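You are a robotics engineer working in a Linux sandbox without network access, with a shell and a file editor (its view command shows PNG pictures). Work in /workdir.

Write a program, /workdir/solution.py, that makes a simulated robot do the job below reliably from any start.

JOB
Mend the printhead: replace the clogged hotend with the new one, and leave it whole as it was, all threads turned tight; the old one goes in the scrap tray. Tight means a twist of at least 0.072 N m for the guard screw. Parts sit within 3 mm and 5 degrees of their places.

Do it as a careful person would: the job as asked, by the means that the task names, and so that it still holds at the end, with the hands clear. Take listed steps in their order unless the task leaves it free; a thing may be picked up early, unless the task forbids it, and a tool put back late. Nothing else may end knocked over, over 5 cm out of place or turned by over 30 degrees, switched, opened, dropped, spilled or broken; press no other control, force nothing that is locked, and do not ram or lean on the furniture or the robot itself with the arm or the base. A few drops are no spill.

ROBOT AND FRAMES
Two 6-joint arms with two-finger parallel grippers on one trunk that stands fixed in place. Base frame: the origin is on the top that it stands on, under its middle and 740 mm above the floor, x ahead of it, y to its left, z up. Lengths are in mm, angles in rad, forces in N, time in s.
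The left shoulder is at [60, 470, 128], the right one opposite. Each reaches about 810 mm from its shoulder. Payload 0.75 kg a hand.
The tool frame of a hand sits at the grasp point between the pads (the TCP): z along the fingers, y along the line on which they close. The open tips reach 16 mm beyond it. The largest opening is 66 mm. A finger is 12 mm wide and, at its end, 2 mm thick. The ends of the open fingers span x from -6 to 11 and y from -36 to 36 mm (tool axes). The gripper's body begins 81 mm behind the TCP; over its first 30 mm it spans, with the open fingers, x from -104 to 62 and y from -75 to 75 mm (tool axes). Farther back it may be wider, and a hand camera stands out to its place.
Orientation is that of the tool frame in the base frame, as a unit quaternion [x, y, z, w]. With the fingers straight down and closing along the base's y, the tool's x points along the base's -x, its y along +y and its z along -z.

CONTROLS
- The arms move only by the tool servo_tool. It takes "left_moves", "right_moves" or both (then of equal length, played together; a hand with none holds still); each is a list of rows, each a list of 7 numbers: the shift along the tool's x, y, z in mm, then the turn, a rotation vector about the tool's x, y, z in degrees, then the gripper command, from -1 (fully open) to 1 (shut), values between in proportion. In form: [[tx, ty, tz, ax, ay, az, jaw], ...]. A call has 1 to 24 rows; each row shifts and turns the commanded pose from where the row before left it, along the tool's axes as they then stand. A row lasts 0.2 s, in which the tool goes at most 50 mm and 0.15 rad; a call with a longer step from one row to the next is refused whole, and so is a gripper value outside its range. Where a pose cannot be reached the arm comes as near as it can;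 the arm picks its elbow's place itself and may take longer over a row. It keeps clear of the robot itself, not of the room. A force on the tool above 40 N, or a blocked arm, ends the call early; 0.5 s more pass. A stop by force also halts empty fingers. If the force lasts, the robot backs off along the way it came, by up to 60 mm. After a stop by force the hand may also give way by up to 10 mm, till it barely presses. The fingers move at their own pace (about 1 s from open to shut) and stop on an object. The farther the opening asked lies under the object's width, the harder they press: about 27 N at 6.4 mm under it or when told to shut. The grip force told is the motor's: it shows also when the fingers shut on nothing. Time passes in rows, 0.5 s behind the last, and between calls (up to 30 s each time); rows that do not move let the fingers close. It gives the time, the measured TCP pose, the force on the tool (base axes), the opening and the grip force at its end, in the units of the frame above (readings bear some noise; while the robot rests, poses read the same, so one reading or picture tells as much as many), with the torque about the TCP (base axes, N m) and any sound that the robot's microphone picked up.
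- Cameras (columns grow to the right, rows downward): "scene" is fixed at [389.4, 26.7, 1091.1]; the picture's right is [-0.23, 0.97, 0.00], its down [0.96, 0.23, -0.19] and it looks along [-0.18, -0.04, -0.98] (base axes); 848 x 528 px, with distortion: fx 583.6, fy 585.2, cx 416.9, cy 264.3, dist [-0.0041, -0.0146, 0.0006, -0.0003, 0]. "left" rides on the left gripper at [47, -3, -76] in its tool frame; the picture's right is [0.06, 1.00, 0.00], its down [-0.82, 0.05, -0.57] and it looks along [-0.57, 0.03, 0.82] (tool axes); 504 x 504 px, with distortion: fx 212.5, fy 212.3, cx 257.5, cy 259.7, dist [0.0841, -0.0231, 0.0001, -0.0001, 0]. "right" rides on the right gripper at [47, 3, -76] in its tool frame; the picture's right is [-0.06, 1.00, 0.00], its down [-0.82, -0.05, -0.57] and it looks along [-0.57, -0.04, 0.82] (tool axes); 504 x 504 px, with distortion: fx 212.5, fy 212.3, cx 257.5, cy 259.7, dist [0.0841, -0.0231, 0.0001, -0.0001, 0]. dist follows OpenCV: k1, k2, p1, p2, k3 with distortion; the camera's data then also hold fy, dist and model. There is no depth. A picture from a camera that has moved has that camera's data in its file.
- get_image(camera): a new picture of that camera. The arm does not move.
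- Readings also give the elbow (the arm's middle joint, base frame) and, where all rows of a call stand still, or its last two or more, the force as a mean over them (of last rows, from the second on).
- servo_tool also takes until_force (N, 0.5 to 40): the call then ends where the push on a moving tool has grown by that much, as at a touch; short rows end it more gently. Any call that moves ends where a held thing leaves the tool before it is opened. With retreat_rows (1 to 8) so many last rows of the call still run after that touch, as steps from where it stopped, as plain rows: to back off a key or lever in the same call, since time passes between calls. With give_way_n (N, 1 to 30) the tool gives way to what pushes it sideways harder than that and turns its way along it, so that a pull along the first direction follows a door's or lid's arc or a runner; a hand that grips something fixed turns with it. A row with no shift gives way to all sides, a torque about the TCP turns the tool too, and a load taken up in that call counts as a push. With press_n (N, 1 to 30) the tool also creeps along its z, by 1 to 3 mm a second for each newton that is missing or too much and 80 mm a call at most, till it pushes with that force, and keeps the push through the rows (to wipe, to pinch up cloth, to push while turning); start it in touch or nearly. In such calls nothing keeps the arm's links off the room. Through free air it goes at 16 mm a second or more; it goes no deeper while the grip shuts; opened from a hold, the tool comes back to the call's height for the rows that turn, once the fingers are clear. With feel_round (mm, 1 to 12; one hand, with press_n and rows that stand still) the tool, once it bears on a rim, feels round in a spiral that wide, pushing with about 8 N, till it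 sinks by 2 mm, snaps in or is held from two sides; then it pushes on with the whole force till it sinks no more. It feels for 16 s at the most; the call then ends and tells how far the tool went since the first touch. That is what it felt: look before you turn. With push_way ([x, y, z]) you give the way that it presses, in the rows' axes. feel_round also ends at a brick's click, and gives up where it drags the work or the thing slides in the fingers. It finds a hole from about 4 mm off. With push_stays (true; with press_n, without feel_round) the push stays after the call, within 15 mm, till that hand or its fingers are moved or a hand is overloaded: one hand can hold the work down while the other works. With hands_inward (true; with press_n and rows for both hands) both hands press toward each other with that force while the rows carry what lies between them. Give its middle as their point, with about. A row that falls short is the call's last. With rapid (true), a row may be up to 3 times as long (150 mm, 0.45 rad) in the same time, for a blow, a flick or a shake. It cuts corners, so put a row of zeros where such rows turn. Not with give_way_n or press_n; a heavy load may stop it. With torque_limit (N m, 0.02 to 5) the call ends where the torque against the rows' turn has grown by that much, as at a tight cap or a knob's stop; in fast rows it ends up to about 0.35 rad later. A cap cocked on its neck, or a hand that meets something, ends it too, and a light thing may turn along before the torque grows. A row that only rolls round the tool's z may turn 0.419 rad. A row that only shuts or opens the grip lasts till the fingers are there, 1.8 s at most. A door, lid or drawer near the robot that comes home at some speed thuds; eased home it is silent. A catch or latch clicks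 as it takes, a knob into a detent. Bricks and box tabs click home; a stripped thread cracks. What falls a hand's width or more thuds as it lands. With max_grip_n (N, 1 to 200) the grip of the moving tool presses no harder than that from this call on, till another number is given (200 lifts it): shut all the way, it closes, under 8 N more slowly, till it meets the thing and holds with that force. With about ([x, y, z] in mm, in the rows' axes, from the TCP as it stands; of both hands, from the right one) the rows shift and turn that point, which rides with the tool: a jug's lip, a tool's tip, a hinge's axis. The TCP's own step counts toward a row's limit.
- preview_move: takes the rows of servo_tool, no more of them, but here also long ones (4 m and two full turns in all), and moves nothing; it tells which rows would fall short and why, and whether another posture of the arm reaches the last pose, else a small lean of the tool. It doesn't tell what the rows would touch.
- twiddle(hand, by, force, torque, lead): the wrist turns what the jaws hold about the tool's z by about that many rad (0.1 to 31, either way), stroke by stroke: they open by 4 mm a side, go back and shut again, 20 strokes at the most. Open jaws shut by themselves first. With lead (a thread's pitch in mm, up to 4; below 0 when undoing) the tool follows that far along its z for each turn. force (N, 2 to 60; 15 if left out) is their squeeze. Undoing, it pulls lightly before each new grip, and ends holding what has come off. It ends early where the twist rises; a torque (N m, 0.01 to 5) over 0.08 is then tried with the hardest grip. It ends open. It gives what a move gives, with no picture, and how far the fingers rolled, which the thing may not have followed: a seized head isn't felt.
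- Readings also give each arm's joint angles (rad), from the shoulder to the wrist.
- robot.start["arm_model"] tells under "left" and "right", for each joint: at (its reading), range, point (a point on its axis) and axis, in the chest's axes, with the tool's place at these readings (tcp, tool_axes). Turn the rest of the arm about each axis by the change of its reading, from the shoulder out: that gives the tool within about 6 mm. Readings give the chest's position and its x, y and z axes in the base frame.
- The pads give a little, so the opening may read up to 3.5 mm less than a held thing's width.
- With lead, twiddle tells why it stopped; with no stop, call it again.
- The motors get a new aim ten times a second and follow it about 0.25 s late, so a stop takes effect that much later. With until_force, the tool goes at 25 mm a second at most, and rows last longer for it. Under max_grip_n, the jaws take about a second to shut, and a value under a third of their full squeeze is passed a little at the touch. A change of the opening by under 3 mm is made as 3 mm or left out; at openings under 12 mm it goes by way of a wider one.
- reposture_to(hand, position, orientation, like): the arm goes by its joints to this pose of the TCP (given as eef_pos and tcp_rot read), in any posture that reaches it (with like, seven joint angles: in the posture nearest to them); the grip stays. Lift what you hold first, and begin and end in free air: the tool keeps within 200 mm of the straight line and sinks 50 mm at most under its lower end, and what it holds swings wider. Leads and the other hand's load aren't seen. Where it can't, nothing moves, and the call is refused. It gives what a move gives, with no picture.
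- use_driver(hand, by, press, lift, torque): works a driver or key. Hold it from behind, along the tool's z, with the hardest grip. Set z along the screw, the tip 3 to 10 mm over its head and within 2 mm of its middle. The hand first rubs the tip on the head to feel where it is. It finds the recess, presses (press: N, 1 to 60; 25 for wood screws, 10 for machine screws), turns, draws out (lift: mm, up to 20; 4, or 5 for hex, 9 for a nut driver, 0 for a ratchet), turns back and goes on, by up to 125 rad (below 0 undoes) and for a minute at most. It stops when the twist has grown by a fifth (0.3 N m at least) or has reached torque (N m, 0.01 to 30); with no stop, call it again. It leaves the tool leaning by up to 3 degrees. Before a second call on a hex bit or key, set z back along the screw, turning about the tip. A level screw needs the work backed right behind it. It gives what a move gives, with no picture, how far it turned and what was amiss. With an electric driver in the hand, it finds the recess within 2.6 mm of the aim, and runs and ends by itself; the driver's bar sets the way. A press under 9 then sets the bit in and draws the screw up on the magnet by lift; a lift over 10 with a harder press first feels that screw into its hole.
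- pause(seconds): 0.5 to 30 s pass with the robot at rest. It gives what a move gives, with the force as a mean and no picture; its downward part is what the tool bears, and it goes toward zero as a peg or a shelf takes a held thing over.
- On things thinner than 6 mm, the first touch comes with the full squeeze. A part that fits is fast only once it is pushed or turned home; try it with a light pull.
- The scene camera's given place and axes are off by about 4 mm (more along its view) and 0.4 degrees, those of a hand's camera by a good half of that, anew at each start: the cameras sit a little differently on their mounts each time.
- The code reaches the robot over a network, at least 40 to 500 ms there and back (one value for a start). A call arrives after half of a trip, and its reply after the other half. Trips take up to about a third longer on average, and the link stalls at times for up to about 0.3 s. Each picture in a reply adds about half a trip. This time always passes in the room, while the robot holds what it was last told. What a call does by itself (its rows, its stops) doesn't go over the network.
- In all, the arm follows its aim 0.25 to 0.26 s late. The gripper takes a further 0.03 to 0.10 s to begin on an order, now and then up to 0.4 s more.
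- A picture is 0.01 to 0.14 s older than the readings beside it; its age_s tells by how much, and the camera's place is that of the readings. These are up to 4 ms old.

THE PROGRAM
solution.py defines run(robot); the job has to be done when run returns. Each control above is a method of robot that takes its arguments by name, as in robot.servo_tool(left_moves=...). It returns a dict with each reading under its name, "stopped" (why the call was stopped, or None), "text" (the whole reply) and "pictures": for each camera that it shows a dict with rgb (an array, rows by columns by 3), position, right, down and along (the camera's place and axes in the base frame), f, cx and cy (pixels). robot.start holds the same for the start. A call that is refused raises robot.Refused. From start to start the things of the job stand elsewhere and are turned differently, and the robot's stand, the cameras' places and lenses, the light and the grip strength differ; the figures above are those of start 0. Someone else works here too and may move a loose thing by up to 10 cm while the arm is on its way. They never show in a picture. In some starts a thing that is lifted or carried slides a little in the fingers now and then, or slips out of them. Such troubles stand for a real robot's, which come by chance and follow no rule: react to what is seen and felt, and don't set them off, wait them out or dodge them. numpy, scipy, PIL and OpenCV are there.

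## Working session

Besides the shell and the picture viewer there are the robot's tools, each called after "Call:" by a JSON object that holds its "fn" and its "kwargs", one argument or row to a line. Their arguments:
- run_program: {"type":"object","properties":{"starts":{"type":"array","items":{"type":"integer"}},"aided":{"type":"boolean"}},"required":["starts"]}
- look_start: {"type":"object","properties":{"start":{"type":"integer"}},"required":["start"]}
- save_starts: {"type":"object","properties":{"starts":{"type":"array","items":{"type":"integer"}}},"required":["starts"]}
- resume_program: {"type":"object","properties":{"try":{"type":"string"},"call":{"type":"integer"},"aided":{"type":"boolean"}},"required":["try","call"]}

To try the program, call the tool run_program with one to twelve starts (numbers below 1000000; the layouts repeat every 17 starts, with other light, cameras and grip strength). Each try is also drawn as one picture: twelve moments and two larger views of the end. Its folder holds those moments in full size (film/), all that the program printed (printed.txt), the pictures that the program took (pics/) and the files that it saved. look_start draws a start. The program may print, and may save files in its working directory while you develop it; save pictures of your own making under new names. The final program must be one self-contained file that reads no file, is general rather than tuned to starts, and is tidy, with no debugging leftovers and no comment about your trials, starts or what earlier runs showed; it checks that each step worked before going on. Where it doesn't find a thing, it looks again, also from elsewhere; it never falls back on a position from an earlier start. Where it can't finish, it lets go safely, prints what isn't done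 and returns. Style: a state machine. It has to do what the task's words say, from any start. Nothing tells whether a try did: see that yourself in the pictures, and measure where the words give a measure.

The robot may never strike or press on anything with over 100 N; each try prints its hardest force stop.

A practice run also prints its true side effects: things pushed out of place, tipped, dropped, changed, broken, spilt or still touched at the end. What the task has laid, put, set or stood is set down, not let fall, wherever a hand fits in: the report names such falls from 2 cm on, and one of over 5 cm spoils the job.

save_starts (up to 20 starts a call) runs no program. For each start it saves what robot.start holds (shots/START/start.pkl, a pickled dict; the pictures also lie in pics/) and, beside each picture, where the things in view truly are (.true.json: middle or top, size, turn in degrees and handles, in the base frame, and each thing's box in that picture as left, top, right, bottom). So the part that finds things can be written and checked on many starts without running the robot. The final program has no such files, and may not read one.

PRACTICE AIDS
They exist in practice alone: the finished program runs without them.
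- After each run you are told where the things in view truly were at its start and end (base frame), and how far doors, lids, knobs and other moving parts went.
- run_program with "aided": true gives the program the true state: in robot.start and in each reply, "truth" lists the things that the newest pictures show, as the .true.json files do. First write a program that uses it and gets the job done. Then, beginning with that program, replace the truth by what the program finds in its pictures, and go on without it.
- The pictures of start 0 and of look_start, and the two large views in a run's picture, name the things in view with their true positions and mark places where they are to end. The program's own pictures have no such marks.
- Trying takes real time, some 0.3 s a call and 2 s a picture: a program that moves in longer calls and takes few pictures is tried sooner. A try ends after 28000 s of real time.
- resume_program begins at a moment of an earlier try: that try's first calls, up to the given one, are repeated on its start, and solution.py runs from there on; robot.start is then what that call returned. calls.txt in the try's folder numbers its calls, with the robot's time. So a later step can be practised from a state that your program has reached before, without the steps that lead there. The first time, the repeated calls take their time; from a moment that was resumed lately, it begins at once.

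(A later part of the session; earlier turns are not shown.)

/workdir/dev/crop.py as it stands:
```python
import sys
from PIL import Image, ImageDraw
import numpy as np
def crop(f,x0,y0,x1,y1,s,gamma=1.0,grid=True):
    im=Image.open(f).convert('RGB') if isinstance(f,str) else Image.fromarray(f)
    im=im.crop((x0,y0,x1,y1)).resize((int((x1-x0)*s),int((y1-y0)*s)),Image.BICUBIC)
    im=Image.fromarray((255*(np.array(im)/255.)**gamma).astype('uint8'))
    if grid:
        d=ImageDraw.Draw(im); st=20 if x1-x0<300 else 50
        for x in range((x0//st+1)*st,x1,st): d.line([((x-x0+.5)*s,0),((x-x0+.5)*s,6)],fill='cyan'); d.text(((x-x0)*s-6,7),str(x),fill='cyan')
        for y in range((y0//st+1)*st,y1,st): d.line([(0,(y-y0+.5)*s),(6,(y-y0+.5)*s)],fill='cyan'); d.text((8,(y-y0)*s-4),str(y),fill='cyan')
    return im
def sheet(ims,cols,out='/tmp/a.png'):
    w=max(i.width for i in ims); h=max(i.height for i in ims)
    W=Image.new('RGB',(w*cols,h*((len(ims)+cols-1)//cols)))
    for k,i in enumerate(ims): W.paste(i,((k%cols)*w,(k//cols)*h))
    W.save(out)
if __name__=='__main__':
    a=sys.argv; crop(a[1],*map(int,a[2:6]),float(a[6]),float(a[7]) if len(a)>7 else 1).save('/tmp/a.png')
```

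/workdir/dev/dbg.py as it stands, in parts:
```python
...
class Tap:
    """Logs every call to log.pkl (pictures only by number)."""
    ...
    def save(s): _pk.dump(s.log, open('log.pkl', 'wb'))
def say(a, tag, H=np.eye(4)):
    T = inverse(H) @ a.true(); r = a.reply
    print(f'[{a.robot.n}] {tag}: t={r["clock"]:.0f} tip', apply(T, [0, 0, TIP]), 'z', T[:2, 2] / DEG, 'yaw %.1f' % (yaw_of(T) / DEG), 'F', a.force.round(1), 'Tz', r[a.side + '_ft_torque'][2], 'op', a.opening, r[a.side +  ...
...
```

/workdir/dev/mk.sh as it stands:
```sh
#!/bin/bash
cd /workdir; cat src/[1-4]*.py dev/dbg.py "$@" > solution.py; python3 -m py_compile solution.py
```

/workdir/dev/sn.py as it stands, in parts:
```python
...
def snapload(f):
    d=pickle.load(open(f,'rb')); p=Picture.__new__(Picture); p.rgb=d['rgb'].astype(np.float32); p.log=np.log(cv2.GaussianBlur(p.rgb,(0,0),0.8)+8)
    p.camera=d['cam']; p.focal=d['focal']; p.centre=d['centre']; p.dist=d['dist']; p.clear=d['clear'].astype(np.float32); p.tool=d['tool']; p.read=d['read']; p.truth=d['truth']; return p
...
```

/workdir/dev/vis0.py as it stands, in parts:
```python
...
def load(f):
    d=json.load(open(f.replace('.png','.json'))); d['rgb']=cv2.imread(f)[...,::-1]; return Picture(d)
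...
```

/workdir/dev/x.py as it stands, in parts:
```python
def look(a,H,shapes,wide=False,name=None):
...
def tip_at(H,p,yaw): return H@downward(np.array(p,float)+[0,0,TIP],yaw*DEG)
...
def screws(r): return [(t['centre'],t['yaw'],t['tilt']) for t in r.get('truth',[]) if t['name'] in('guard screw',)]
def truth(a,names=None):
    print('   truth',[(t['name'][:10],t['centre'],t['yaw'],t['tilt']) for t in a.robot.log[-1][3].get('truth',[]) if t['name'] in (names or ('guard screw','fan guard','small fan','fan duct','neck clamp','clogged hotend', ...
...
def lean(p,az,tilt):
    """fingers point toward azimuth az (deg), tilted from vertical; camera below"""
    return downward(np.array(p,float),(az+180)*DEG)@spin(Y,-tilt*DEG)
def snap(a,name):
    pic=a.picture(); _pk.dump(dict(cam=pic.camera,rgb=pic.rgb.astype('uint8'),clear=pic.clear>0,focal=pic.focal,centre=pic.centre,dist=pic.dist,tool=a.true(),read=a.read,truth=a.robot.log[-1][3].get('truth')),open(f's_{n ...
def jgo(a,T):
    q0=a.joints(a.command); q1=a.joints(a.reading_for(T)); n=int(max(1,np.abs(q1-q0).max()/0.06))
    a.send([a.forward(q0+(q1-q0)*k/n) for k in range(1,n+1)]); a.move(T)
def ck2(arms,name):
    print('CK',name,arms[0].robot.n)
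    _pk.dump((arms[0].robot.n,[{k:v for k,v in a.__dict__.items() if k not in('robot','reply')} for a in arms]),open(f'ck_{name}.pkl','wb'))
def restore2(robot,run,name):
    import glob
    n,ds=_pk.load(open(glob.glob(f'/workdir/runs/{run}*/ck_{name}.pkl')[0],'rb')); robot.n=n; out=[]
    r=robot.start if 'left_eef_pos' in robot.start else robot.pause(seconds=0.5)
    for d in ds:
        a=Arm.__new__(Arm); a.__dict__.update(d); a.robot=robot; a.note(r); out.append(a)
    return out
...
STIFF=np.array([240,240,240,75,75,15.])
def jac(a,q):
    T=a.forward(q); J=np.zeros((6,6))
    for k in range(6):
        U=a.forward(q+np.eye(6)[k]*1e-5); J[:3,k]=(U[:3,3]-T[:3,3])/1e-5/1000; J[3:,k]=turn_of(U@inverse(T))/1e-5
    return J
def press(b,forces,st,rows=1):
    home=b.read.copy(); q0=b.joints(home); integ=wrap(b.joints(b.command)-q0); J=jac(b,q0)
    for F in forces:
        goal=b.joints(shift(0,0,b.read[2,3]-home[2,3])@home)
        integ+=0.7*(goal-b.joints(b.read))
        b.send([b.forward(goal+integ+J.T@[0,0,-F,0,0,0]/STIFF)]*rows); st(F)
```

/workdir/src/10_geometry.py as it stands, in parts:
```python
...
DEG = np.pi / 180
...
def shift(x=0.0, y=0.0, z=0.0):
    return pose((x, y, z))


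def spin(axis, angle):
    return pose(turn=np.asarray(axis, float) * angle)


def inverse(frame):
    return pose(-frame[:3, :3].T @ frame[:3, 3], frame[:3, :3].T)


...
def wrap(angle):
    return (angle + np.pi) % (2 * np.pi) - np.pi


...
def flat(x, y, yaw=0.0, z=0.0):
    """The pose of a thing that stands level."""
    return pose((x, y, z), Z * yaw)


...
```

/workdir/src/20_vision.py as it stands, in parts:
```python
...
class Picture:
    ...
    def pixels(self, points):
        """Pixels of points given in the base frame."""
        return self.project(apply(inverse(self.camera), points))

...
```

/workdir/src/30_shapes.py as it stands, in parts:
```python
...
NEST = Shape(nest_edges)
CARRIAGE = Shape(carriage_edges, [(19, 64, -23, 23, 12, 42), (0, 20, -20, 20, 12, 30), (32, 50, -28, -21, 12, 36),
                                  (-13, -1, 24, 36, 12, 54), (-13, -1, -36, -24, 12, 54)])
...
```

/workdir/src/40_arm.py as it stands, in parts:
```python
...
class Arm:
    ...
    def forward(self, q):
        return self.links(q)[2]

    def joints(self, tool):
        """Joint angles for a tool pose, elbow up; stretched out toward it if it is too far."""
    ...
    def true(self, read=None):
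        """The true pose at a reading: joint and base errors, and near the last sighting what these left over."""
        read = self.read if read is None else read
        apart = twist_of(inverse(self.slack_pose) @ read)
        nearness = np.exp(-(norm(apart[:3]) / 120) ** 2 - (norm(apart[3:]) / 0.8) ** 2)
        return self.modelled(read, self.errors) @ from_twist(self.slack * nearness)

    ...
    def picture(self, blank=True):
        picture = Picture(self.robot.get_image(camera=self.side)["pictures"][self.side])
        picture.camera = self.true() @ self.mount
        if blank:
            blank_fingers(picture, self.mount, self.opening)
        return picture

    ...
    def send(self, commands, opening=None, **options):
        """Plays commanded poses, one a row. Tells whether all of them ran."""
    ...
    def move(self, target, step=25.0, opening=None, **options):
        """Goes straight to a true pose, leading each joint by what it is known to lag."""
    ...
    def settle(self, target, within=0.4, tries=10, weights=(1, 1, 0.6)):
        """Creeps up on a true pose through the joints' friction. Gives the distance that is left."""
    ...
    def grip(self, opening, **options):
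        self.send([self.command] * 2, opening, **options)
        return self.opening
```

Call:
{"fn": "resume_program", "kwargs": {
  "try": "024_start2",
  "call": 351,
  "aided": true
}}

```text
start 2: the program ran to its end; ended at 464 s after 28 calls; force stops 0; side effects: none; picture: runs/027_start2/film.png
truly, at the start (base frame, mm): new hotend middle [41.0, -123.0, 11.0], turned -133.0 degrees; neck clamp middle [181.0, 70.0, 35.0], turned -90.0 degrees; fan duct middle [162.0, 70.0, 29.0], turned -90.0 degrees; small fan middle [159.0, 70.0, 49.0], turned -90.0 degrees; fan guard middle [162.0, 70.0, 53.0], turned -90.0 degrees; guard screw middle [181.0, 40.0, 54.0], turned -90.0 degrees; clogged hotend middle [156.0, 70.0, 23.0], turned -90.0 degrees; scrap tray top [68.0, -275.0, 4.0], turned -90.0 degrees; electric cross screwdriver middle [247.0, -191.0, 159.0], turned -111.0 degrees; cross screwdriver middle [276.0, -113.0, 101.0], turned -111.0 degrees; way bar (green end pushed in: it drives in; red: o middle [252.0, -193.0, 108.0], slid to -5.0 (shut -5.0, open 5.0); leaflet middle [482.0, 96.0, 133.0], turned -84.0 degrees; tool block middle [261.0, -151.0, 35.0], turned -111.0 degrees; printhead carriage middle [188.0, 70.0, 30.0], turned -90.0 degrees; scrap tray middle [68.0, -275.0, 13.0], turned -90.0 degrees
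truly, at the end (base frame, mm): new hotend middle [41.0, -123.0, 11.0], turned -133.0 degrees; neck clamp middle [181.0, 70.0, 35.0], turned -90.0 degrees; fan duct middle [162.0, 70.0, 29.0], turned -90.0 degrees; small fan middle [239.0, 227.0, 5.0], turned -90.0 degrees; fan guard middle [163.0, 228.0, 3.0], turned -89.0 degrees; guard screw middle [182.0, 259.0, 7.0], turned 148.0 degrees; guard screw middle [182.0, 199.0, 7.0], turned 91.0 degrees; clogged hotend middle [157.0, 70.0, 23.0], turned -90.0 degrees; scrap tray top [68.0, -275.0, 4.0], turned -90.0 degrees; printhead carriage middle [188.0, 70.0, 30.0], turned -90.0 degrees; cross screwdriver middle [276.0, -114.0, 101.0], turned -111.0 degrees; screw block middle [48.0, 240.0, 7.0], turned -90.0 degrees; tool block middle [260.0, -154.0, 35.0], turned -111.0 degrees; leaflet middle [482.0, 96.0, 133.0], turned -84.0 degrees; way bar (green end pushed in: it drives in; red: o middle [251.0, -194.0, 108.0], slid to -5.0 (shut -5.0, open 5.0); electric cross screwdriver middle [247.0, -192.0, 159.0], turned -109.0 degrees
truly, parts that move: way bar (green end pushed in: it drives in; red: o slides from -5 (shut) to 5 (open) mm: -5 at the start, -5 to -5 on the way, -5 at the end; electric cross screwdriver shaft turns from 0 (shut) to 360 (open) degrees: 17276.7 at the start, 17276.7 to 17390.4 on the way, 17390.4 at the end
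locate [-0.11  0.88  1.53 -0.23 -0.46  0.29] +- [0.12 0.09 0.06 0.22 0.09 0.43] [56] [69]
[ 196.69 -199.63  130.49] [0.02 0.06 1.  ]
   scr [182.0, 259.0, 7.0] 148.0   scr [182.0, 199.0, 7.0] 91.0   bar -5.0   tip [195.0, -202.0, 130.0] [0.02, 0.06, 1.0] turn 17276.7
   scr [182.0, 259.0, 7.0] 148.0   scr [182.0, 199.0, 7.0] 91.0   bar -5.0   tip [245.0, -196.0, 78.0] [0.0, 0.0, 1.0] turn 17276.7
   scr [182.0, 259.0, 7.0] 148.0   scr [182.0, 199.0, 7.0] 91.0   bar -5.0   tip [248.0, -197.0, 71.0] [0.0, 0.01, 1.0] turn 17276.7
[363] in: t=442 tip [ 251.27 -180.05  198.02] z [13.25 38.17] yaw -110.2 F [ 0.7 -1.4  3.3] Tz 0.17 op 41.6 33.0  
   scr [182.0, 259.0, 7.0] 148.0   scr [182.0, 199.0, 7.0] 91.0   bar -5.0   tip [247.0, -193.0, 65.0] [0.0, 0.0, 1.0] turn 17276.7
[364] in: t=443 tip [ 250.64 -180.01  172.83] z [12.92 38.1 ] yaw -110.8 F [-1.3  0.4  2.6] Tz 0.03 op 41.6 32.7  
   scr [182.0, 259.0, 7.0] 148.0   scr [182.0, 199.0, 7.0] 91.0   bar -5.0   tip [245.0, -194.0, 40.0] [0.01, 0.0, 1.0] turn 17276.7
[365] in: t=445 tip [ 250.05 -179.22  147.19] z [13.22 37.88] yaw -110.5 F [-1.9 -0.8  4. ] Tz 0.04 op 41.6 32.8  
   scr [182.0, 259.0, 7.0] 148.0   scr [182.0, 199.0, 7.0] 91.0   bar -5.0   tip [245.0, -194.0, 14.0] [0.01, 0.01, 1.0] turn 17276.7
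[366] in: t=446 tip [ 249.56 -179.46  139.65] z [13.11 37.94] yaw -109.9 F [-2.9  1.1  3.3] Tz 0.08 op 41.6 33.1  
   scr [182.0, 259.0, 7.0] 148.0   scr [182.0, 199.0, 7.0] 91.0   bar -5.0   tip [245.0, -194.0, 7.0] [0.0, 0.01, 1.0] turn 17276.7
[367] in: t=447 tip [ 250.34 -178.9   139.17] z [13.17 38.34] yaw -110.0 F [-3.3 -1.7  8. ] Tz -0.04 op 41.6 33.1  
   scr [182.0, 259.0, 7.0] 148.0   scr [182.0, 199.0, 7.0] 91.0   bar -5.0   tip [245.0, -194.0, 6.0] [0.01, 0.01, 1.0] turn 17313.2
   scr [182.0, 259.0, 7.0] 148.0   scr [182.0, 199.0, 7.0] 91.0   bar -5.0   tip [245.0, -194.0, 6.0] [0.01, 0.01, 1.0] turn 17390.4
   truth [('electric c', [247.0, -192.0, 159.0], -109.0, 1), ('tool block', [260.0, -154.0, 35.0], -111.0, 0)]
CK nodriver 374
[377] look [ 0.33 -0.34 -0.41  0.08  0.21 -0.22] +- [0.3  0.28 0.3  0.16 0.24 0.06] [63 16] [99 16]
[379] look [ 0.41  0.23 -0.01 -0.12  0.08  0.02] +- [0.15 0.22 0.28 0.19 0.27 0.06] [46  9] [64  9]
CK prehold 379
```

```bash
cd /workdir
cat > dev/e19.py <<'E'
def run(robot):
    robot=Tap(robot); H=flat(188,70); S=[NEST,CARRIAGE]
    try:
        a,b=restore2(robot,'027','prehold')
        N=('fan duct','neck clamp','clogged hotend','printhead carriage')
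        T=lean((238,62,41),85,48)@shift(-6,0,-16); b.move(shift(0,0,8)@T); b.settle(shift(0,0,3)@T,1,3); b.move(shift(0,0,-2)@T,2)
        press(b,[10,20,24],lambda F:say(b,'press',H))
        G=lean((162,70,40.8),-90,30)@shift(-7,0,-16)
        jgo(a,shift(0,0,40)@G); look(a,H,S); a.move(shift(0,0,15)@G); a.settle(shift(0,0,15)@G,.8,3); a.move(G,5); a.settle(G,.6,4); snap(a,'g')
        a.grip(0); say(a,'grip',H); ck2([a,b],'grip')
        for dz in (4,8,12,16,20,24,28,32):
            a.move(shift(0,0,dz)@G,2); say(a,'lift',H); truth(a,N)
            if a.true()[2,3]-G[2,3]>12: break
        snap(a,'up'); ck2([a,b],'ductup')
    finally: robot.save()
E
dev/mk.sh dev/x.py dev/e19.py
```

```text
(no output)
```

Call:
{"fn": "resume_program", "kwargs": {
  "try": "027_start2",
  "call": 379,
  "aided": true
}}

```text
start 2: the program ran to its end; ended at 491 s after 24 calls; force stops 0; side effects: ph carriage is still touched; ph duct is still touched; picture: runs/028_start2/film.png
truly, at the start (base frame, mm): new hotend middle [41.0, -123.0, 11.0], turned -133.0 degrees; neck clamp middle [181.0, 70.0, 35.0], turned -90.0 degrees; fan duct middle [162.0, 70.0, 29.0], turned -90.0 degrees; small fan middle [159.0, 70.0, 49.0], turned -90.0 degrees; fan guard middle [162.0, 70.0, 53.0], turned -90.0 degrees; guard screw middle [181.0, 40.0, 54.0], turned -90.0 degrees; clogged hotend middle [156.0, 70.0, 23.0], turned -90.0 degrees; scrap tray top [68.0, -275.0, 4.0], turned -90.0 degrees; electric cross screwdriver middle [247.0, -191.0, 159.0], turned -111.0 degrees; cross screwdriver middle [276.0, -113.0, 101.0], turned -111.0 degrees; way bar (green end pushed in: it drives in; red: o middle [252.0, -193.0, 108.0], slid to -5.0 (shut -5.0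, open 5.0); leaflet middle [482.0, 96.0, 133.0], turned -84.0 degrees; tool block middle [261.0, -151.0, 35.0], turned -111.0 degrees; printhead carriage middle [188.0, 70.0, 30.0], turned -90.0 degrees; scrap tray middle [68.0, -275.0, 13.0], turned -90.0 degrees
truly, at the end (base frame, mm): new hotend middle [41.0, -123.0, 11.0], turned -133.0 degrees; neck clamp middle [181.0, 70.0, 35.0], turned -90.0 degrees; fan duct middle [162.0, 70.0, 46.0], turned -90.0 degrees; small fan middle [239.0, 227.0, 5.0], turned -90.0 degrees; fan guard middle [163.0, 228.0, 3.0], turned -89.0 degrees; guard screw middle [182.0, 259.0, 7.0], turned 148.0 degrees; guard screw middle [182.0, 199.0, 7.0], turned 91.0 degrees; clogged hotend middle [157.0, 70.0, 23.0], turned -90.0 degrees; scrap tray top [68.0, -275.0, 4.0], turned -90.0 degrees; printhead carriage middle [188.0, 70.0, 30.0], turned -90.0 degrees; cross screwdriver middle [276.0, -114.0, 101.0], turned -111.0 degrees; tool block middle [260.0, -154.0, 35.0], turned -111.0 degrees; leaflet middle [482.0, 96.0, 133.0], turned -84.0 degrees; way bar (green end pushed in: it drives in; red: o middle [251.0, -194.0, 108.0], slid to -5.0 (shut -5.0, open 5.0); electric cross screwdriver middle [247.0, -192.0, 159.0], turned -109.0 degrees; scrap tray middle [68.0, -275.0, 13.0], turned -90.0 degrees
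truly, parts that move: way bar (green end pushed in: it drives in; red: o slides from -5 (shut) to 5 (open) mm: -5 at the start, -5 to -5 on the way, -5 at the end; electric cross screwdriver shaft turns from 0 (shut) to 360 (open) degrees: 17276.7 at the start, 17276.7 to 17390.4 on the way, 17390.4 at the end
[385] press: t=470 tip [50.15 -2.04 48.82] z [ 3.86 42.77] yaw -94.0 F [-2.4 -2.2 14.4] Tz -0.15 op 0.0 23.8  
[386] press: t=471 tip [51.05 -2.24 48.71] z [ 3.91 42.75] yaw -94.8 F [-1.3 -5.8 18.6] Tz 0.04 op 0.0 23.9  
[387] press: t=472 tip [51.43 -2.38 48.85] z [ 4.16 42.8 ] yaw -95.3 F [-2.6 -6.8 24.7] Tz -0.05 op 0.0 23.6  
[390] look [-0.4   0.18 -0.09  0.    0.1  -0.09] +- [0.17 0.27 0.17 0.16 0.13 0.06] [63 16] [87 16]
[397] grip: t=483 tip [-25.86  -5.97  43.56] z [  0.03 -28.8 ] yaw 90.0 F [-0.3 -2.9  0.1] Tz 0.0 op 51.0 32.9  
CK grip 397
[398] lift: t=485 tip [-25.84  -5.25  44.08] z [ -0.04 -28.29] yaw 90.0 F [  0.4  -2.3 -12.3] Tz -0.16 op 51.0 33.5  
   truth [('neck clamp', [181.0, 70.0, 35.0], -90.0, 0), ('fan duct', [162.0, 71.0, 30.0], -90.0, 0), ('clogged ho', [156.0, 70.0, 23.0], -90.0, 0), ('printhead ', [188.0, 70.0, 30.0], -90.0, 0)]
[399] lift: t=486 tip [-25.83  -4.85  44.91] z [ -0.12 -27.83] yaw 90.2 F [  2.3  -7.6 -19. ] Tz -0.1 op 51.0 32.4  
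   truth [('neck clamp', [181.0, 70.0, 35.0], -90.0, 0), ('fan duct', [162.0, 71.0, 30.0], -90.0, 1), ('clogged ho', [156.0, 70.0, 23.0], -90.0, 0), ('printhead ', [188.0, 70.0, 30.0], -90.0, 0)]
[400] lift: t=488 tip [-25.78  -4.45  45.48] z [ -0.17 -27.6 ] yaw 90.3 F [  2.7 -11.3 -21.6] Tz -0.08 op 50.7 32.7  
   truth [('neck clamp', [181.0, 70.0, 35.0], -90.0, 0), ('fan duct', [161.0, 71.0, 30.0], -91.0, 2), ('clogged ho', [156.0, 70.0, 23.0], -90.0, 0), ('printhead ', [188.0, 70.0, 30.0], -90.0, 0)]
[401] lift: t=489 tip [-26.14  -4.39  46.43] z [ -0.13 -27.25] yaw 90.7 F [  4.1 -15.8 -25.7] Tz -0.01 op 51.0 33.1  
   truth [('neck clamp', [181.0, 70.0, 35.0], -90.0, 0), ('fan duct', [161.0, 71.0, 31.0], -91.0, 3), ('clogged ho', [156.0, 70.0, 23.0], -90.0, 0), ('printhead ', [188.0, 70.0, 30.0], -90.0, 0)]
[402] lift: t=491 tip [-26.95  -5.07  64.14] z [ -0.5  -28.38] yaw 90.4 F [-1.8 -0.1 -4. ] Tz 0.07 op 44.7 32.4  
   truth [('neck clamp', [181.0, 70.0, 35.0], -90.0, 0), ('fan duct', [162.0, 70.0, 46.0], -90.0, 8), ('clogged ho', [157.0, 70.0, 23.0], -90.0, 0), ('printhead ', [188.0, 70.0, 30.0], -90.0, 0)]
CK ductup 403
```

```bash
cd /workdir && python3 - <<'E'
exec(open('/workdir/dev/sn.py').read())
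ims=[]
for n in ('g','up'):
    p=snapload(f'runs/028_start2/s_{n}.pkl')
    ims.append(crop(p.rgb.astype('uint8'),150,90,400,340,3,.6))
sheet(ims,2)
for n,k,kw,r in pickle.load(open('runs/028_start2/log.pkl','rb'))[-4:]: print(n,r.get('sound'),r['stopped'],r['text'][-150:].replace('\n',' '))
E
cat > dev/e20.py <<'E'
def run(robot):
    robot=Tap(robot); H=flat(188,70); S=[NEST,CARRIAGE]
    try:
        a,b=restore2(robot,'028','grip'); a.picture()
        N=('fan duct','printhead carriage')
        G=a.true(); c=a.command; M=shift(181,70,42)
        for name,axis,ang in (('u',X,3),('v',Y,3),('z',Z,2)):
          for dz in (4,7):
            for s in (1,-1,1,-1):
                a.send([shift(0,0,dz)@M@spin(axis,s*ang*DEG)@inverse(M)@c]*2)
            a.send([shift(0,0,dz)@c]); say(a,name,H); truth(a,N)
            if a.true()[2,3]-G[2,3]>3: break
          if a.true()[2,3]-G[2,3]>3: break
        for dz in (8,12,8,4,2,0,-2,-4): a.send([shift(0,0,dz)@c]); say(a,f'dz{dz}',H); truth(a,N)
    finally: robot.save()
E
dev/mk.sh dev/x.py dev/e20.py
```

```text
400 None None  turn about the tool's z of: [2.443, -3.665] chest position: [-0.1, 0.0, 127.9] chest axes: [[1.0, 0.0, 0.0002], [0.0, 1.0, 0.0], [-0.0002, 0.0, 1.0]]
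401 None None  turn about the tool's z of: [2.443, -3.665] chest position: [-0.1, 0.0, 127.9] chest axes: [[1.0, 0.0, 0.0001], [0.0, 1.0, 0.0], [-0.0001, 0.0, 1.0]]
402 None None bout the tool's z of: [2.443, -3.665] chest position: [-0.1, 0.0, 127.9] chest axes: [[1.0, 0.0, 0.0002], [0.0, 1.0, 0.0001], [-0.0002, -0.0001, 1.0]]
403 None None taken
```

View /tmp/a.png

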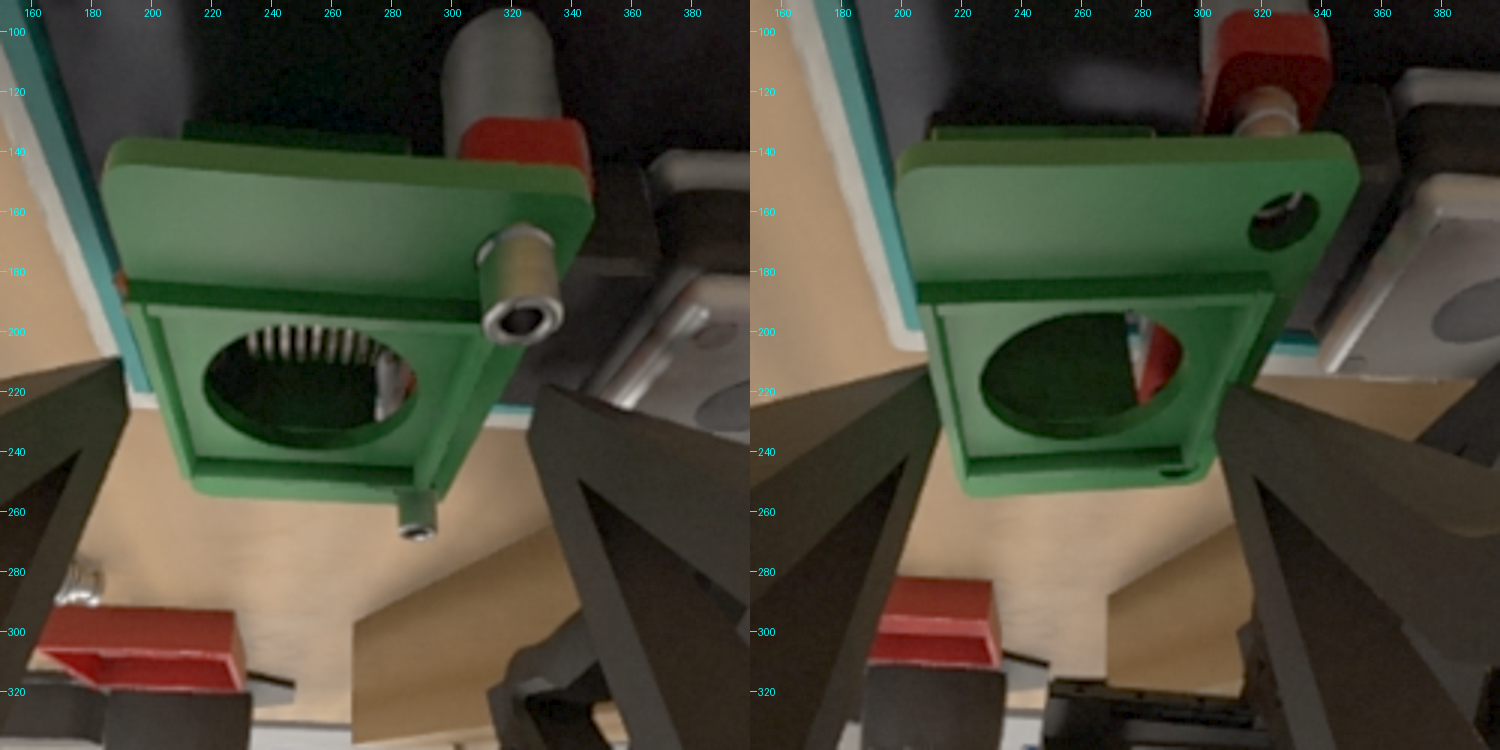

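Call:
{"fn": "resume_program", "kwargs": {
  "try": "028_start2",
  "call": 397,
  "aided": true
}}

```text
start 2: the program ran to its end; ended at 494 s after 14 calls; force stops 0; side effects: ph carriage is still touched; ph duct is still touched; picture: runs/029_start2/film.png
truly, at the start (base frame, mm): new hotend middle [41.0, -123.0, 11.0], turned -133.0 degrees; neck clamp middle [181.0, 70.0, 35.0], turned -90.0 degrees; fan duct middle [162.0, 70.0, 29.0], turned -90.0 degrees; small fan middle [159.0, 70.0, 49.0], turned -90.0 degrees; fan guard middle [162.0, 70.0, 53.0], turned -90.0 degrees; guard screw middle [181.0, 40.0, 54.0], turned -90.0 degrees; clogged hotend middle [156.0, 70.0, 23.0], turned -90.0 degrees; scrap tray top [68.0, -275.0, 4.0], turned -90.0 degrees; electric cross screwdriver middle [247.0, -191.0, 159.0], turned -111.0 degrees; cross screwdriver middle [276.0, -113.0, 101.0], turned -111.0 degrees; way bar (green end pushed in: it drives in; red: o middle [252.0, -193.0, 108.0], slid to -5.0 (shut -5.0, open 5.0); leaflet middle [482.0, 96.0, 133.0], turned -84.0 degrees; tool block middle [261.0, -151.0, 35.0], turned -111.0 degrees; printhead carriage middle [188.0, 70.0, 30.0], turned -90.0 degrees; scrap tray middle [68.0, -275.0, 13.0], turned -90.0 degrees
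truly, at the end (base frame, mm): new hotend middle [41.0, -123.0, 11.0], turned -133.0 degrees; neck clamp middle [181.0, 70.0, 35.0], turned -90.0 degrees; fan duct middle [162.0, 70.0, 30.0], turned -90.0 degrees; small fan middle [239.0, 227.0, 5.0], turned -90.0 degrees; fan guard middle [163.0, 228.0, 3.0], turned -89.0 degrees; guard screw middle [182.0, 259.0, 7.0], turned 148.0 degrees; guard screw middle [182.0, 199.0, 7.0], turned 91.0 degrees; clogged hotend middle [156.0, 70.0, 23.0], turned -90.0 degrees; scrap tray top [68.0, -275.0, 4.0], turned -90.0 degrees; printhead carriage middle [188.0, 70.0, 30.0], turned -90.0 degrees; cross screwdriver middle [276.0, -114.0, 101.0], turned -111.0 degrees; tool block middle [260.0, -154.0, 35.0], turned -111.0 degrees; leaflet middle [482.0, 96.0, 133.0], turned -84.0 degrees; electric cross screwdriver shaft middle [245.0, -193.0, 55.0], turned to 17390.4 degrees (shut 0.0, open 360.0); way bar (green end pushed in: it drives in; red: o middle [251.0, -194.0, 108.0], slid to -5.0 (shut -5.0, open 5.0); electric cross screwdriver middle [247.0, -192.0, 159.0], turned -109.0 degrees
truly, parts that move: way bar (green end pushed in: it drives in; red: o slides from -5 (shut) to 5 (open) mm: -5 at the start, -5 to -5 on the way, -5 at the end; electric cross screwdriver shaft turns from 0 (shut) to 360 (open) degrees: 17390.4 at the start, 17390.4 to 17390.4 on the way, 17390.4 at the end
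[403] u: t=488 tip [-26.17  -4.61  48.87] z [  0.06 -29.01] yaw 89.7 F [-1.3  3.5 -0.1] Tz -0.1 op 50.7 33.1  
   truth [('fan duct', [162.0, 71.0, 34.0], -91.0, 1), ('printhead ', [188.0, 70.0, 30.0], -90.0, 0)]
[404] dz8: t=489 tip [-26.01  -4.66  49.61] z [  0.4  -28.71] yaw 89.6 F [-0.5 -1.2 -5.1] Tz -0.12 op 50.7 33.3  
   truth [('fan duct', [162.0, 71.0, 34.0], -91.0, 1), ('printhead ', [188.0, 70.0, 30.0], -90.0, 0)]
[405] dz12: t=489 tip [-25.99  -4.63  50.27] z [  0.24 -28.41] yaw 89.5 F [ 2.1 -4.6 -8.1] Tz -0.09 op 50.7 32.6  
   truth [('fan duct', [162.0, 71.0, 35.0], -91.0, 1), ('printhead ', [188.0, 70.0, 30.0], -90.0, 0)]
[406] dz8: t=490 tip [-25.98  -4.74  50.47] z [  0.26 -28.43] yaw 89.6 F [-0.2 -3.8 -0.9] Tz -0.06 op 50.7 32.9  
   truth [('fan duct', [162.0, 71.0, 35.0], -91.0, 1), ('printhead ', [188.0, 70.0, 30.0], -90.0, 0)]
[407] dz4: t=491 tip [-25.78  -5.42  50.33] z [  0.3  -28.86] yaw 89.9 F [-0.8 -0.4  4.5] Tz 0.05 op 50.7 32.9  
   truth [('fan duct', [162.0, 70.0, 35.0], -90.0, 1), ('printhead ', [188.0, 70.0, 30.0], -90.0, 0)]
[408] dz2: t=492 tip [-25.59  -5.77  49.35] z [  0.39 -28.95] yaw 89.9 F [-1.  -0.4  4.6] Tz 0.02 op 50.7 32.3  
   truth [('fan duct', [162.0, 70.0, 34.0], -90.0, 1), ('printhead ', [188.0, 70.0, 30.0], -90.0, 0)]
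[409] dz0: t=493 tip [-25.47  -5.59  47.06] z [  0.35 -28.94] yaw 89.8 F [-0.9  0.1  5.2] Tz 0.03 op 50.7 33.0  
   truth [('fan duct', [162.0, 70.0, 32.0], -90.0, 1), ('printhead ', [188.0, 70.0, 30.0], -90.0, 0)]
[410] dz-2: t=493 tip [-25.73  -5.52  44.97] z [  0.33 -28.95] yaw 89.8 F [-0.7  0.5  4.8] Tz 0.06 op 50.7 32.5  
   truth [('fan duct', [162.0, 70.0, 30.0], -90.0, 1), ('printhead ', [188.0, 70.0, 30.0], -90.0, 0)]
[411] dz-4: t=494 tip [-25.62  -5.67  44.78] z [  0.22 -29.04] yaw 89.8 F [-1.8  2.6  8.5] Tz 0.07 op 50.7 32.3  
   truth [('fan duct', [162.0, 70.0, 30.0], -90.0, 1), ('printhead ', [188.0, 70.0, 30.0], -90.0, 0)]
```

```bash
cd /workdir && cat > dev/e20.py <<'E'
def run(robot):
    robot=Tap(robot); H=flat(188,70); S=[NEST,CARRIAGE]
    def tr(): print('     ',[(t['centre'],t['yaw'],t['tilt']) for t in a.reply['truth'] if t['name'] in ('fan duct',)],a.reply['left_ft_torque'])
    try:
        a,b=restore2(robot,'028','grip'); a.picture()
        G=a.true(); c=a.command; M=shift(181,70,42); print(c[:3,3]-a.read[:3,3])
        for s in (1,-1,1,-1):
            a.send([shift(0,0,4)@M@spin(X,s*3*DEG)@inverse(M)@c]*2); say(a,f'rock{s}',H); tr()
        for dz in (0,-4,-7,-10,-13,-4,0,3,6,9): a.send([shift(0,0,dz)@c]); say(a,f'dz{dz}',H); tr()
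    finally: robot.save()
E
dev/mk.sh dev/x.py dev/e20.py
```

```text
(no output)
```

Call:
{"fn": "resume_program", "kwargs": {
  "try": "028_start2",
  "call": 397,
  "aided": true
}}

```text
start 2: the program ran to its end; ended at 495 s after 15 calls; force stops 0; side effects: ph carriage is still touched; ph duct is still touched; picture: runs/030_start2/film.png
truly, at the start (base frame, mm): new hotend middle [41.0, -123.0, 11.0], turned -133.0 degrees; neck clamp middle [181.0, 70.0, 35.0], turned -90.0 degrees; fan duct middle [162.0, 70.0, 29.0], turned -90.0 degrees; small fan middle [159.0, 70.0, 49.0], turned -90.0 degrees; fan guard middle [162.0, 70.0, 53.0], turned -90.0 degrees; guard screw middle [181.0, 40.0, 54.0], turned -90.0 degrees; clogged hotend middle [156.0, 70.0, 23.0], turned -90.0 degrees; scrap tray top [68.0, -275.0, 4.0], turned -90.0 degrees; electric cross screwdriver middle [247.0, -191.0, 159.0], turned -111.0 degrees; cross screwdriver middle [276.0, -113.0, 101.0], turned -111.0 degrees; way bar (green end pushed in: it drives in; red: o middle [252.0, -193.0, 108.0], slid to -5.0 (shut -5.0, open 5.0); leaflet middle [482.0, 96.0, 133.0], turned -84.0 degrees; tool block middle [261.0, -151.0, 35.0], turned -111.0 degrees; printhead carriage middle [188.0, 70.0, 30.0], turned -90.0 degrees; scrap tray middle [68.0, -275.0, 13.0], turned -90.0 degrees
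truly, at the end (base frame, mm): new hotend middle [41.0, -123.0, 11.0], turned -133.0 degrees; neck clamp middle [181.0, 70.0, 35.0], turned -90.0 degrees; fan duct middle [162.0, 71.0, 30.0], turned -90.0 degrees; small fan middle [239.0, 227.0, 5.0], turned -90.0 degrees; fan guard middle [163.0, 228.0, 3.0], turned -89.0 degrees; guard screw middle [182.0, 259.0, 7.0], turned 148.0 degrees; guard screw middle [182.0, 199.0, 7.0], turned 91.0 degrees; clogged hotend middle [156.0, 70.0, 23.0], turned -90.0 degrees; scrap tray top [68.0, -275.0, 4.0], turned -90.0 degrees; printhead carriage middle [188.0, 70.0, 30.0], turned -90.0 degrees; cross screwdriver middle [276.0, -114.0, 101.0], turned -111.0 degrees; tool block middle [260.0, -154.0, 35.0], turned -111.0 degrees; leaflet middle [482.0, 96.0, 133.0], turned -84.0 degrees; electric cross screwdriver shaft middle [245.0, -193.0, 55.0], turned to 17390.4 degrees (shut 0.0, open 360.0); way bar (green end pushed in: it drives in; red: o middle [251.0, -194.0, 108.0], slid to -5.0 (shut -5.0, open 5.0); electric cross screwdriver middle [247.0, -192.0, 159.0], turned -109.0 degrees
truly, parts that move: way bar (green end pushed in: it drives in; red: o slides from -5 (shut) to 5 (open) mm: -5 at the start, -5 to -5 on the way, -5 at the end; electric cross screwdriver shaft turns from 0 (shut) to 360 (open) degrees: 17390.4 at the start, 17390.4 to 17390.4 on the way, 17390.4 at the end
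[-0.31 -0.27  0.92]
[399] rock1: t=484 tip [-25.91  -4.91  43.91] z [  0.44 -26.25] yaw 89.6 F [-0.7 -1.5 -9.5] Tz -0.1 op 51.0 32.9  
      [([162.0, 71.0, 30.0], -90.0, 0)] [-0.49, 0.09, -0.1]
[400] rock-1: t=485 tip [-26.14  -5.62  45.6 ] z [ -0.3  -31.07] yaw 90.0 F [ 2.2 -8.6 -0.9] Tz -0.02 op 51.0 33.0  
      [([161.0, 70.0, 30.0], -90.0, 2)] [0.16, 0.08, -0.02]
[401] rock1: t=486 tip [-26.22  -4.57  45.3 ] z [  0.29 -26.18] yaw 90.1 F [-0.9 -0.8 -8.3] Tz 0.0 op 50.7 32.6  
      [([161.0, 71.0, 30.0], -91.0, 2)] [-0.47, 0.08, 0.0]
[402] rock-1: t=487 tip [-25.81  -5.19  46.78] z [ -0.06 -31.07] yaw 89.6 F [ 1.3 -5.4  1.9] Tz 0.03 op 50.7 32.7  
      [([162.0, 69.0, 31.0], -91.0, 3)] [0.28, -0.01, 0.03]
[403] dz0: t=488 tip [-25.78  -4.75  46.82] z [  0.11 -29.27] yaw 89.7 F [-1.3  5.1 -0.2] Tz -0.07 op 50.7 32.4  
      [([162.0, 71.0, 32.0], -91.0, 1)] [-0.12, -0.06, -0.07]
[404] dz-4: t=488 tip [-25.84  -5.57  44.63] z [  0.09 -29.28] yaw 89.7 F [-2.7  4.   8.1] Tz 0.09 op 50.7 32.7  
      [([162.0, 70.0, 30.0], -91.0, 1)] [0.27, -0.1, 0.09]
[405] dz-7: t=489 tip [-25.84  -5.91  44.35] z [ -0.04 -29.35] yaw 89.5 F [-1.   7.5 14.5] Tz 0.03 op 51.0 32.8  
      [([162.0, 70.0, 29.0], -90.0, 1)] [0.44, -0.08, 0.03]
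[406] dz-10: t=490 tip [-25.62  -6.85  43.6 ] z [  0.   -29.65] yaw 89.8 F [-0.8  8.4 15. ] Tz -0.01 op 51.0 32.7  
      [([162.0, 69.0, 29.0], -90.0, 0)] [0.5, 0.09, -0.01]
[407] dz-13: t=491 tip [-25.54  -6.92  43.58] z [  0.14 -29.57] yaw 90.0 F [-1.9 13.3 22.4] Tz -0.05 op 51.0 33.2  
      [([162.0, 69.0, 29.0], -89.0, 0)] [0.55, 0.34, -0.05]
[408] dz-4: t=492 tip [-25.63  -6.61  43.74] z [  0.21 -29.34] yaw 89.9 F [-0.7  1.2  1.3] Tz -0.01 op 51.0 33.2  
      [([162.0, 69.0, 29.0], -89.0, 0)] [-0.29, 0.07, -0.01]
[409] dz0: t=492 tip [-25.61  -6.2   43.75] z [  0.41 -28.88] yaw 89.8 F [ 1.  -0.3 -2.2] Tz -0.01 op 51.0 32.6  
      [([162.0, 70.0, 29.0], -89.0, 1)] [-0.26, 0.04, -0.01]
[410] dz3: t=493 tip [-25.91  -6.    44.22] z [  0.24 -28.66] yaw 89.4 F [ 0.9 -3.1 -6.1] Tz -0.12 op 51.0 32.5  
      [([162.0, 70.0, 30.0], -90.0, 1)] [-0.27, -0.02, -0.12]
[411] dz6: t=494 tip [-25.99  -5.67  44.78] z [  0.08 -28.36] yaw 89.4 F [ 1.5 -6.6 -7.8] Tz -0.2 op 51.0 32.3  
      [([162.0, 71.0, 30.0], -90.0, 1)] [-0.23, -0.06, -0.2]
[412] dz9: t=495 tip [-26.08  -5.24  45.04] z [  0.12 -28.06] yaw 89.5 F [  2.4 -11.2 -14.1] Tz -0.16 op 51.0 33.0  
      [([162.0, 71.0, 30.0], -90.0, 2)] [-0.26, -0.01, -0.16]
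```

```bash
cd /workdir && cat > dev/e20.py <<'E'
def run(robot):
    robot=Tap(robot); H=flat(188,70); S=[NEST,CARRIAGE]
    def tr(): print('     ',[(t['centre'],t['yaw'],t['tilt']) for t in a.reply['truth'] if t['name'] in ('fan duct',)],a.reply['left_ft_torque'])
    try:
        a,b=restore2(robot,'028','grip'); a.picture()
        q0=a.joints(a.read); base=wrap(a.joints(a.command)-q0); J=jac(a,q0); z0=a.read[2,3]; home=a.read.copy()
        W=np.zeros(6)
        for F in (2,4,6,8,10,12,14,16,18,20,22):
            W[2]=F; W[:2]+=0.6*a.force[:2]
            goal=a.joints(shift(0,0,a.read[2,3]-z0)@home)
            a.send([a.forward(goal+base+J.T@W/STIFF)]); say(a,f'F{F}',H); tr()
            if a.read[2,3]-z0>4: break
        a.grip(66); say(a,'let go',H); tr()
    finally: robot.save()
E
dev/mk.sh dev/x.py dev/e20.py
```

```text
(no output)
```

Call:
{"fn": "resume_program", "kwargs": {
  "try": "028_start2",
  "call": 397,
  "aided": true
}}

```text
start 2: the program ran to its end; ended at 490 s after 9 calls; force stops 0; side effects: ph carriage is still touched; picture: runs/031_start2/film.png
truly, at the start (base frame, mm): new hotend middle [41.0, -123.0, 11.0], turned -133.0 degrees; neck clamp middle [181.0, 70.0, 35.0], turned -90.0 degrees; fan duct middle [162.0, 70.0, 29.0], turned -90.0 degrees; small fan middle [159.0, 70.0, 49.0], turned -90.0 degrees; fan guard middle [162.0, 70.0, 53.0], turned -90.0 degrees; guard screw middle [181.0, 40.0, 54.0], turned -90.0 degrees; clogged hotend middle [156.0, 70.0, 23.0], turned -90.0 degrees; scrap tray top [68.0, -275.0, 4.0], turned -90.0 degrees; electric cross screwdriver middle [247.0, -191.0, 159.0], turned -111.0 degrees; cross screwdriver middle [276.0, -113.0, 101.0], turned -111.0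 degrees; way bar (green end pushed in: it drives in; red: o middle [252.0, -193.0, 108.0], slid to -5.0 (shut -5.0, open 5.0); leaflet middle [482.0, 96.0, 133.0], turned -84.0 degrees; tool block middle [261.0, -151.0, 35.0], turned -111.0 degrees; printhead carriage middle [188.0, 70.0, 30.0], turned -90.0 degrees; scrap tray middle [68.0, -275.0, 13.0], turned -90.0 degrees
truly, at the end (base frame, mm): new hotend middle [41.0, -123.0, 11.0], turned -133.0 degrees; neck clamp middle [181.0, 69.0, 35.0], turned -90.0 degrees; fan duct middle [162.0, 69.0, 29.0], turned -91.0 degrees; small fan middle [239.0, 227.0, 5.0], turned -90.0 degrees; fan guard middle [163.0, 228.0, 3.0], turned -89.0 degrees; guard screw middle [182.0, 259.0, 7.0], turned 148.0 degrees; guard screw middle [182.0, 199.0, 7.0], turned 91.0 degrees; clogged hotend middle [157.0, 70.0, 23.0], turned -90.0 degrees; scrap tray top [68.0, -275.0, 4.0], turned -90.0 degrees; printhead carriage middle [188.0, 70.0, 30.0], turned -90.0 degrees; cross screwdriver middle [276.0, -114.0, 101.0], turned -111.0 degrees; tool block middle [260.0, -154.0, 35.0], turned -111.0 degrees; leaflet middle [482.0, 96.0, 133.0], turned -84.0 degrees; electric cross screwdriver shaft middle [245.0, -193.0, 55.0], turned to 17390.4 degrees (shut 0.0, open 360.0); way bar (green end pushed in: it drives in; red: o middle [251.0, -194.0, 108.0], slid to -5.0 (shut -5.0, open 5.0); electric cross screwdriver middle [247.0, -192.0, 159.0], turned -109.0 degrees
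truly, parts that move: way bar (green end pushed in: it drives in; red: o slides from -5 (shut) to 5 (open) mm: -5 at the start, -5 to -5 on the way, -5 at the end; electric cross screwdriver shaft turns from 0 (shut) to 360 (open) degrees: 17390.4 at the start, 17390.4 to 17390.4 on the way, 17390.4 at the end
[399] F2: t=484 tip [-25.59  -5.71  43.62] z [  0.32 -28.66] yaw 89.8 F [ 0.1  2.2 -3.4] Tz -0.05 op 51.0 32.9  
      [([162.0, 70.0, 29.0], -90.0, 0)] [-0.14, 0.05, -0.05]
[400] F4: t=485 tip [-25.22  -5.91  43.82] z [  0.49 -28.66] yaw 89.7 F [ 2.4 -3.7 -4.9] Tz -0.11 op 51.0 32.9  
      [([163.0, 70.0, 29.0], -90.0, 0)] [0.04, 0.08, -0.11]
[401] F6: t=486 tip [-25.22  -6.04  44.04] z [  0.3  -28.74] yaw 90.0 F [-1.4 -2.  -5.6] Tz 0.04 op 51.0 33.5  
      [([163.0, 70.0, 30.0], -90.0, 0)] [0.24, 0.08, 0.04]
[402] F8: t=486 tip [-25.37  -6.17  44.05] z [  0.22 -28.82] yaw 90.1 F [-1.3 -0.1 -7.9] Tz 0.09 op 51.0 32.6  
      [([163.0, 70.0, 30.0], -90.0, 0)] [0.21, 0.17, 0.09]
[403] F10: t=487 tip [-25.22  -6.27  44.14] z [  0.34 -28.81] yaw 89.8 F [-0.2 -2.2 -9.3] Tz 0.0 op 51.0 33.1  
      [([163.0, 70.0, 30.0], -90.0, 1)] [0.36, 0.11, 0.0]
[404] F12: t=488 tip [-25.39  -6.95  45.68] z [  0.2  -29.04] yaw 90.4 F [-1.4  4.  -9.2] Tz 0.2 op 51.0 32.7  
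      [([162.0, 69.0, 31.0], -90.0, 1)] [-0.01, -0.02, 0.2]
[405] F14: t=489 tip [-25.36  -6.9   48.4 ] z [  0.25 -29.23] yaw 90.2 F [-0.9  2.5 -9.2] Tz 0.21 op 51.0 33.3  
      [([162.0, 69.0, 34.0], -90.0, 1)] [-0.09, -0.01, 0.21]
[406] let go: t=490 tip [-22.81 -12.84  57.55] z [  0.87 -30.52] yaw 89.9 F [ 0.4 -0.  -5.6] Tz 0.03 op 65.8 0.0  
      [([162.0, 69.0, 29.0], -91.0, 0)] [0.05, 0.14, 0.03]
```

```bash
cd /workdir
cat > dev/e21.py <<'E'
def run(robot):
    robot=Tap(robot); H=flat(188,70); S=[NEST,CARRIAGE]
    def tr(N): print('     ',[(t['centre'],t['yaw'],t['tilt']) for t in a.reply['truth'] if t['name'] in N])
    try:
        a,b=restore2(robot,'028','grip'); a.picture()
        G=a.true(); c=a.command; M=shift(181,70,42)
        for dz in (4,6):
          for s in (1,-1,1,-1): a.send([shift(0,0,dz)@M@spin(X,s*3*DEG)@inverse(M)@c]*2)
        a.move(shift(0,0,45)@G,4); tr(('fan duct',)); snap(a,'duct')
        b.send([shift(0,0,25)@b.read]); b.move(shift(0,-120,120)@b.true())
        P=shift(0,240,0)@G; a.move(shift(0,0,45)@P); a.move(shift(0,0,-5)@P,10); a.move(shift(0,0,-12)@P,2); a.grip(66); a.move(shift(0,0,40)@P); snap(a,'ductput'); tr(('fan duct',))
        jgo(a,lean((175,140,55),-90,55)); look(a,H,S); snap(a,'c0')
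        jgo(a,tip_at(H,(-7,0,60),90)); look(a,H,S); snap(a,'c1')
        jgo(a,tip_at(H,(-20,0,60),180)); look(a,H,S); snap(a,'c2')
        T=tip_at(H,(-7,0,58),90)@shift(-3.8,0,0); jgo(a,T); a.grip(26); look(a,H,S); a.settle(T,.6,4); ck2([a,b],'clamp')
    finally: robot.save()
E
dev/mk.sh dev/x.py dev/e21.py
```

```text
(no output)
```

Call:
{"fn": "resume_program", "kwargs": {
  "try": "028_start2",
  "call": 397,
  "aided": true
}}

```text
start 2: the program crashed; ended at 494 s after 12 calls; force stops 0; side effects: ph carriage is still touched; ph duct is still touched; picture: runs/032_start2/film.png
truly, at the start (base frame, mm): new hotend middle [41.0, -123.0, 11.0], turned -133.0 degrees; neck clamp middle [181.0, 70.0, 35.0], turned -90.0 degrees; fan duct middle [162.0, 70.0, 29.0], turned -90.0 degrees; small fan middle [159.0, 70.0, 49.0], turned -90.0 degrees; fan guard middle [162.0, 70.0, 53.0], turned -90.0 degrees; guard screw middle [181.0, 40.0, 54.0], turned -90.0 degrees; clogged hotend middle [156.0, 70.0, 23.0], turned -90.0 degrees; scrap tray top [68.0, -275.0, 4.0], turned -90.0 degrees; electric cross screwdriver middle [247.0, -191.0, 159.0], turned -111.0 degrees; cross screwdriver middle [276.0, -113.0, 101.0], turned -111.0 degrees; way bar (green end pushed in: it drives in; red: o middle [252.0, -193.0, 108.0], slid to -5.0 (shut -5.0, open 5.0); leaflet middle [482.0, 96.0, 133.0], turned -84.0 degrees; tool block middle [261.0, -151.0, 35.0], turned -111.0 degrees; printhead carriage middle [188.0, 70.0, 30.0], turned -90.0 degrees; scrap tray middle [68.0, -275.0, 13.0], turned -90.0 degrees
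truly, at the end (base frame, mm): new hotend middle [41.0, -123.0, 11.0], turned -133.0 degrees; neck clamp middle [181.0, 70.0, 35.0], turned -90.0 degrees; fan duct middle [164.0, 71.0, 72.0], turned -90.0 degrees; small fan middle [239.0, 227.0, 5.0], turned -90.0 degrees; fan guard middle [163.0, 228.0, 3.0], turned -89.0 degrees; guard screw middle [182.0, 259.0, 7.0], turned 148.0 degrees; guard screw middle [182.0, 199.0, 7.0], turned 91.0 degrees; clogged hotend middle [156.0, 70.0, 23.0], turned -90.0 degrees; scrap tray top [68.0, -275.0, 4.0], turned -90.0 degrees; printhead carriage middle [188.0, 70.0, 30.0], turned -90.0 degrees; cross screwdriver middle [276.0, -114.0, 101.0], turned -111.0 degrees; tool block middle [260.0, -154.0, 35.0], turned -111.0 degrees; screw block middle [48.0, 240.0, 7.0], turned -90.0 degrees; leaflet middle [482.0, 96.0, 133.0], turned -84.0 degrees; way bar (green end pushed in: it drives in; red: o middle [251.0, -194.0, 108.0], slid to -5.0 (shut -5.0, open 5.0); electric cross screwdriver middle [247.0, -192.0, 159.0], turned -109.0 degrees
truly, parts that move: way bar (green end pushed in: it drives in; red: o slides from -5 (shut) to 5 (open) mm: -5 at the start, -5 to -5 on the way, -5 at the end; electric cross screwdriver shaft turns from 0 (shut) to 360 (open) degrees: 17390.4 at the start, 17390.4 to 17390.4 on the way, 17390.4 at the end
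      [([164.0, 71.0, 72.0], -90.0, 1)]
Traceback (most recent call last):
  File "solution.py", line 712, in run
    b.send([shift(0,0,25)@b.read]); b.move(shift(0,-120,120)@b.true())
    ~~~~~~^^^^^^^^^^^^^^^^^^^^^^^^
  File "solution.py", line 674, in _send2
    r=_send(s,*a,**k)
  File "solution.py", line 537, in send
    self.note(self.robot.servo_tool(**{self.side + "_moves": rows}, **options))
              ~~~~~~~~~~~~~~~~~~~~~^^^^^^^^^^^^^^^^^^^^^^^^^^^^^^^^^^^^^^^^^^^
  File "solution.py", line 599, in g
    r = f(**kw); s.n += 1
Refused: row 1 steps farther than a row can; nothing moved
```

```bash
cd /workdir && python3 - <<'E'
exec(open('/workdir/dev/sn.py').read())
ims=[]
for n in ('c0','c1','c2'):
    p=snapload(f'runs/032_start2/s_{n}.pkl')
    c=p.pixels(np.array([[168,70,32.]]))[0].astype(int)
    ims.append(crop(p.rgb.astype('uint8'),c[0]-75,c[1]-75,c[0]+75,c[1]+75,3.6,.6))
sheet(ims,3)
E
```

```text
Traceback (most recent call last):
  File "<stdin>", line 4, in <module>
  File "<string>", line 7, in snapload
FileNotFoundError: [Errno 2] No such file or directory: 'runs/032_start2/s_c0.pkl'
```

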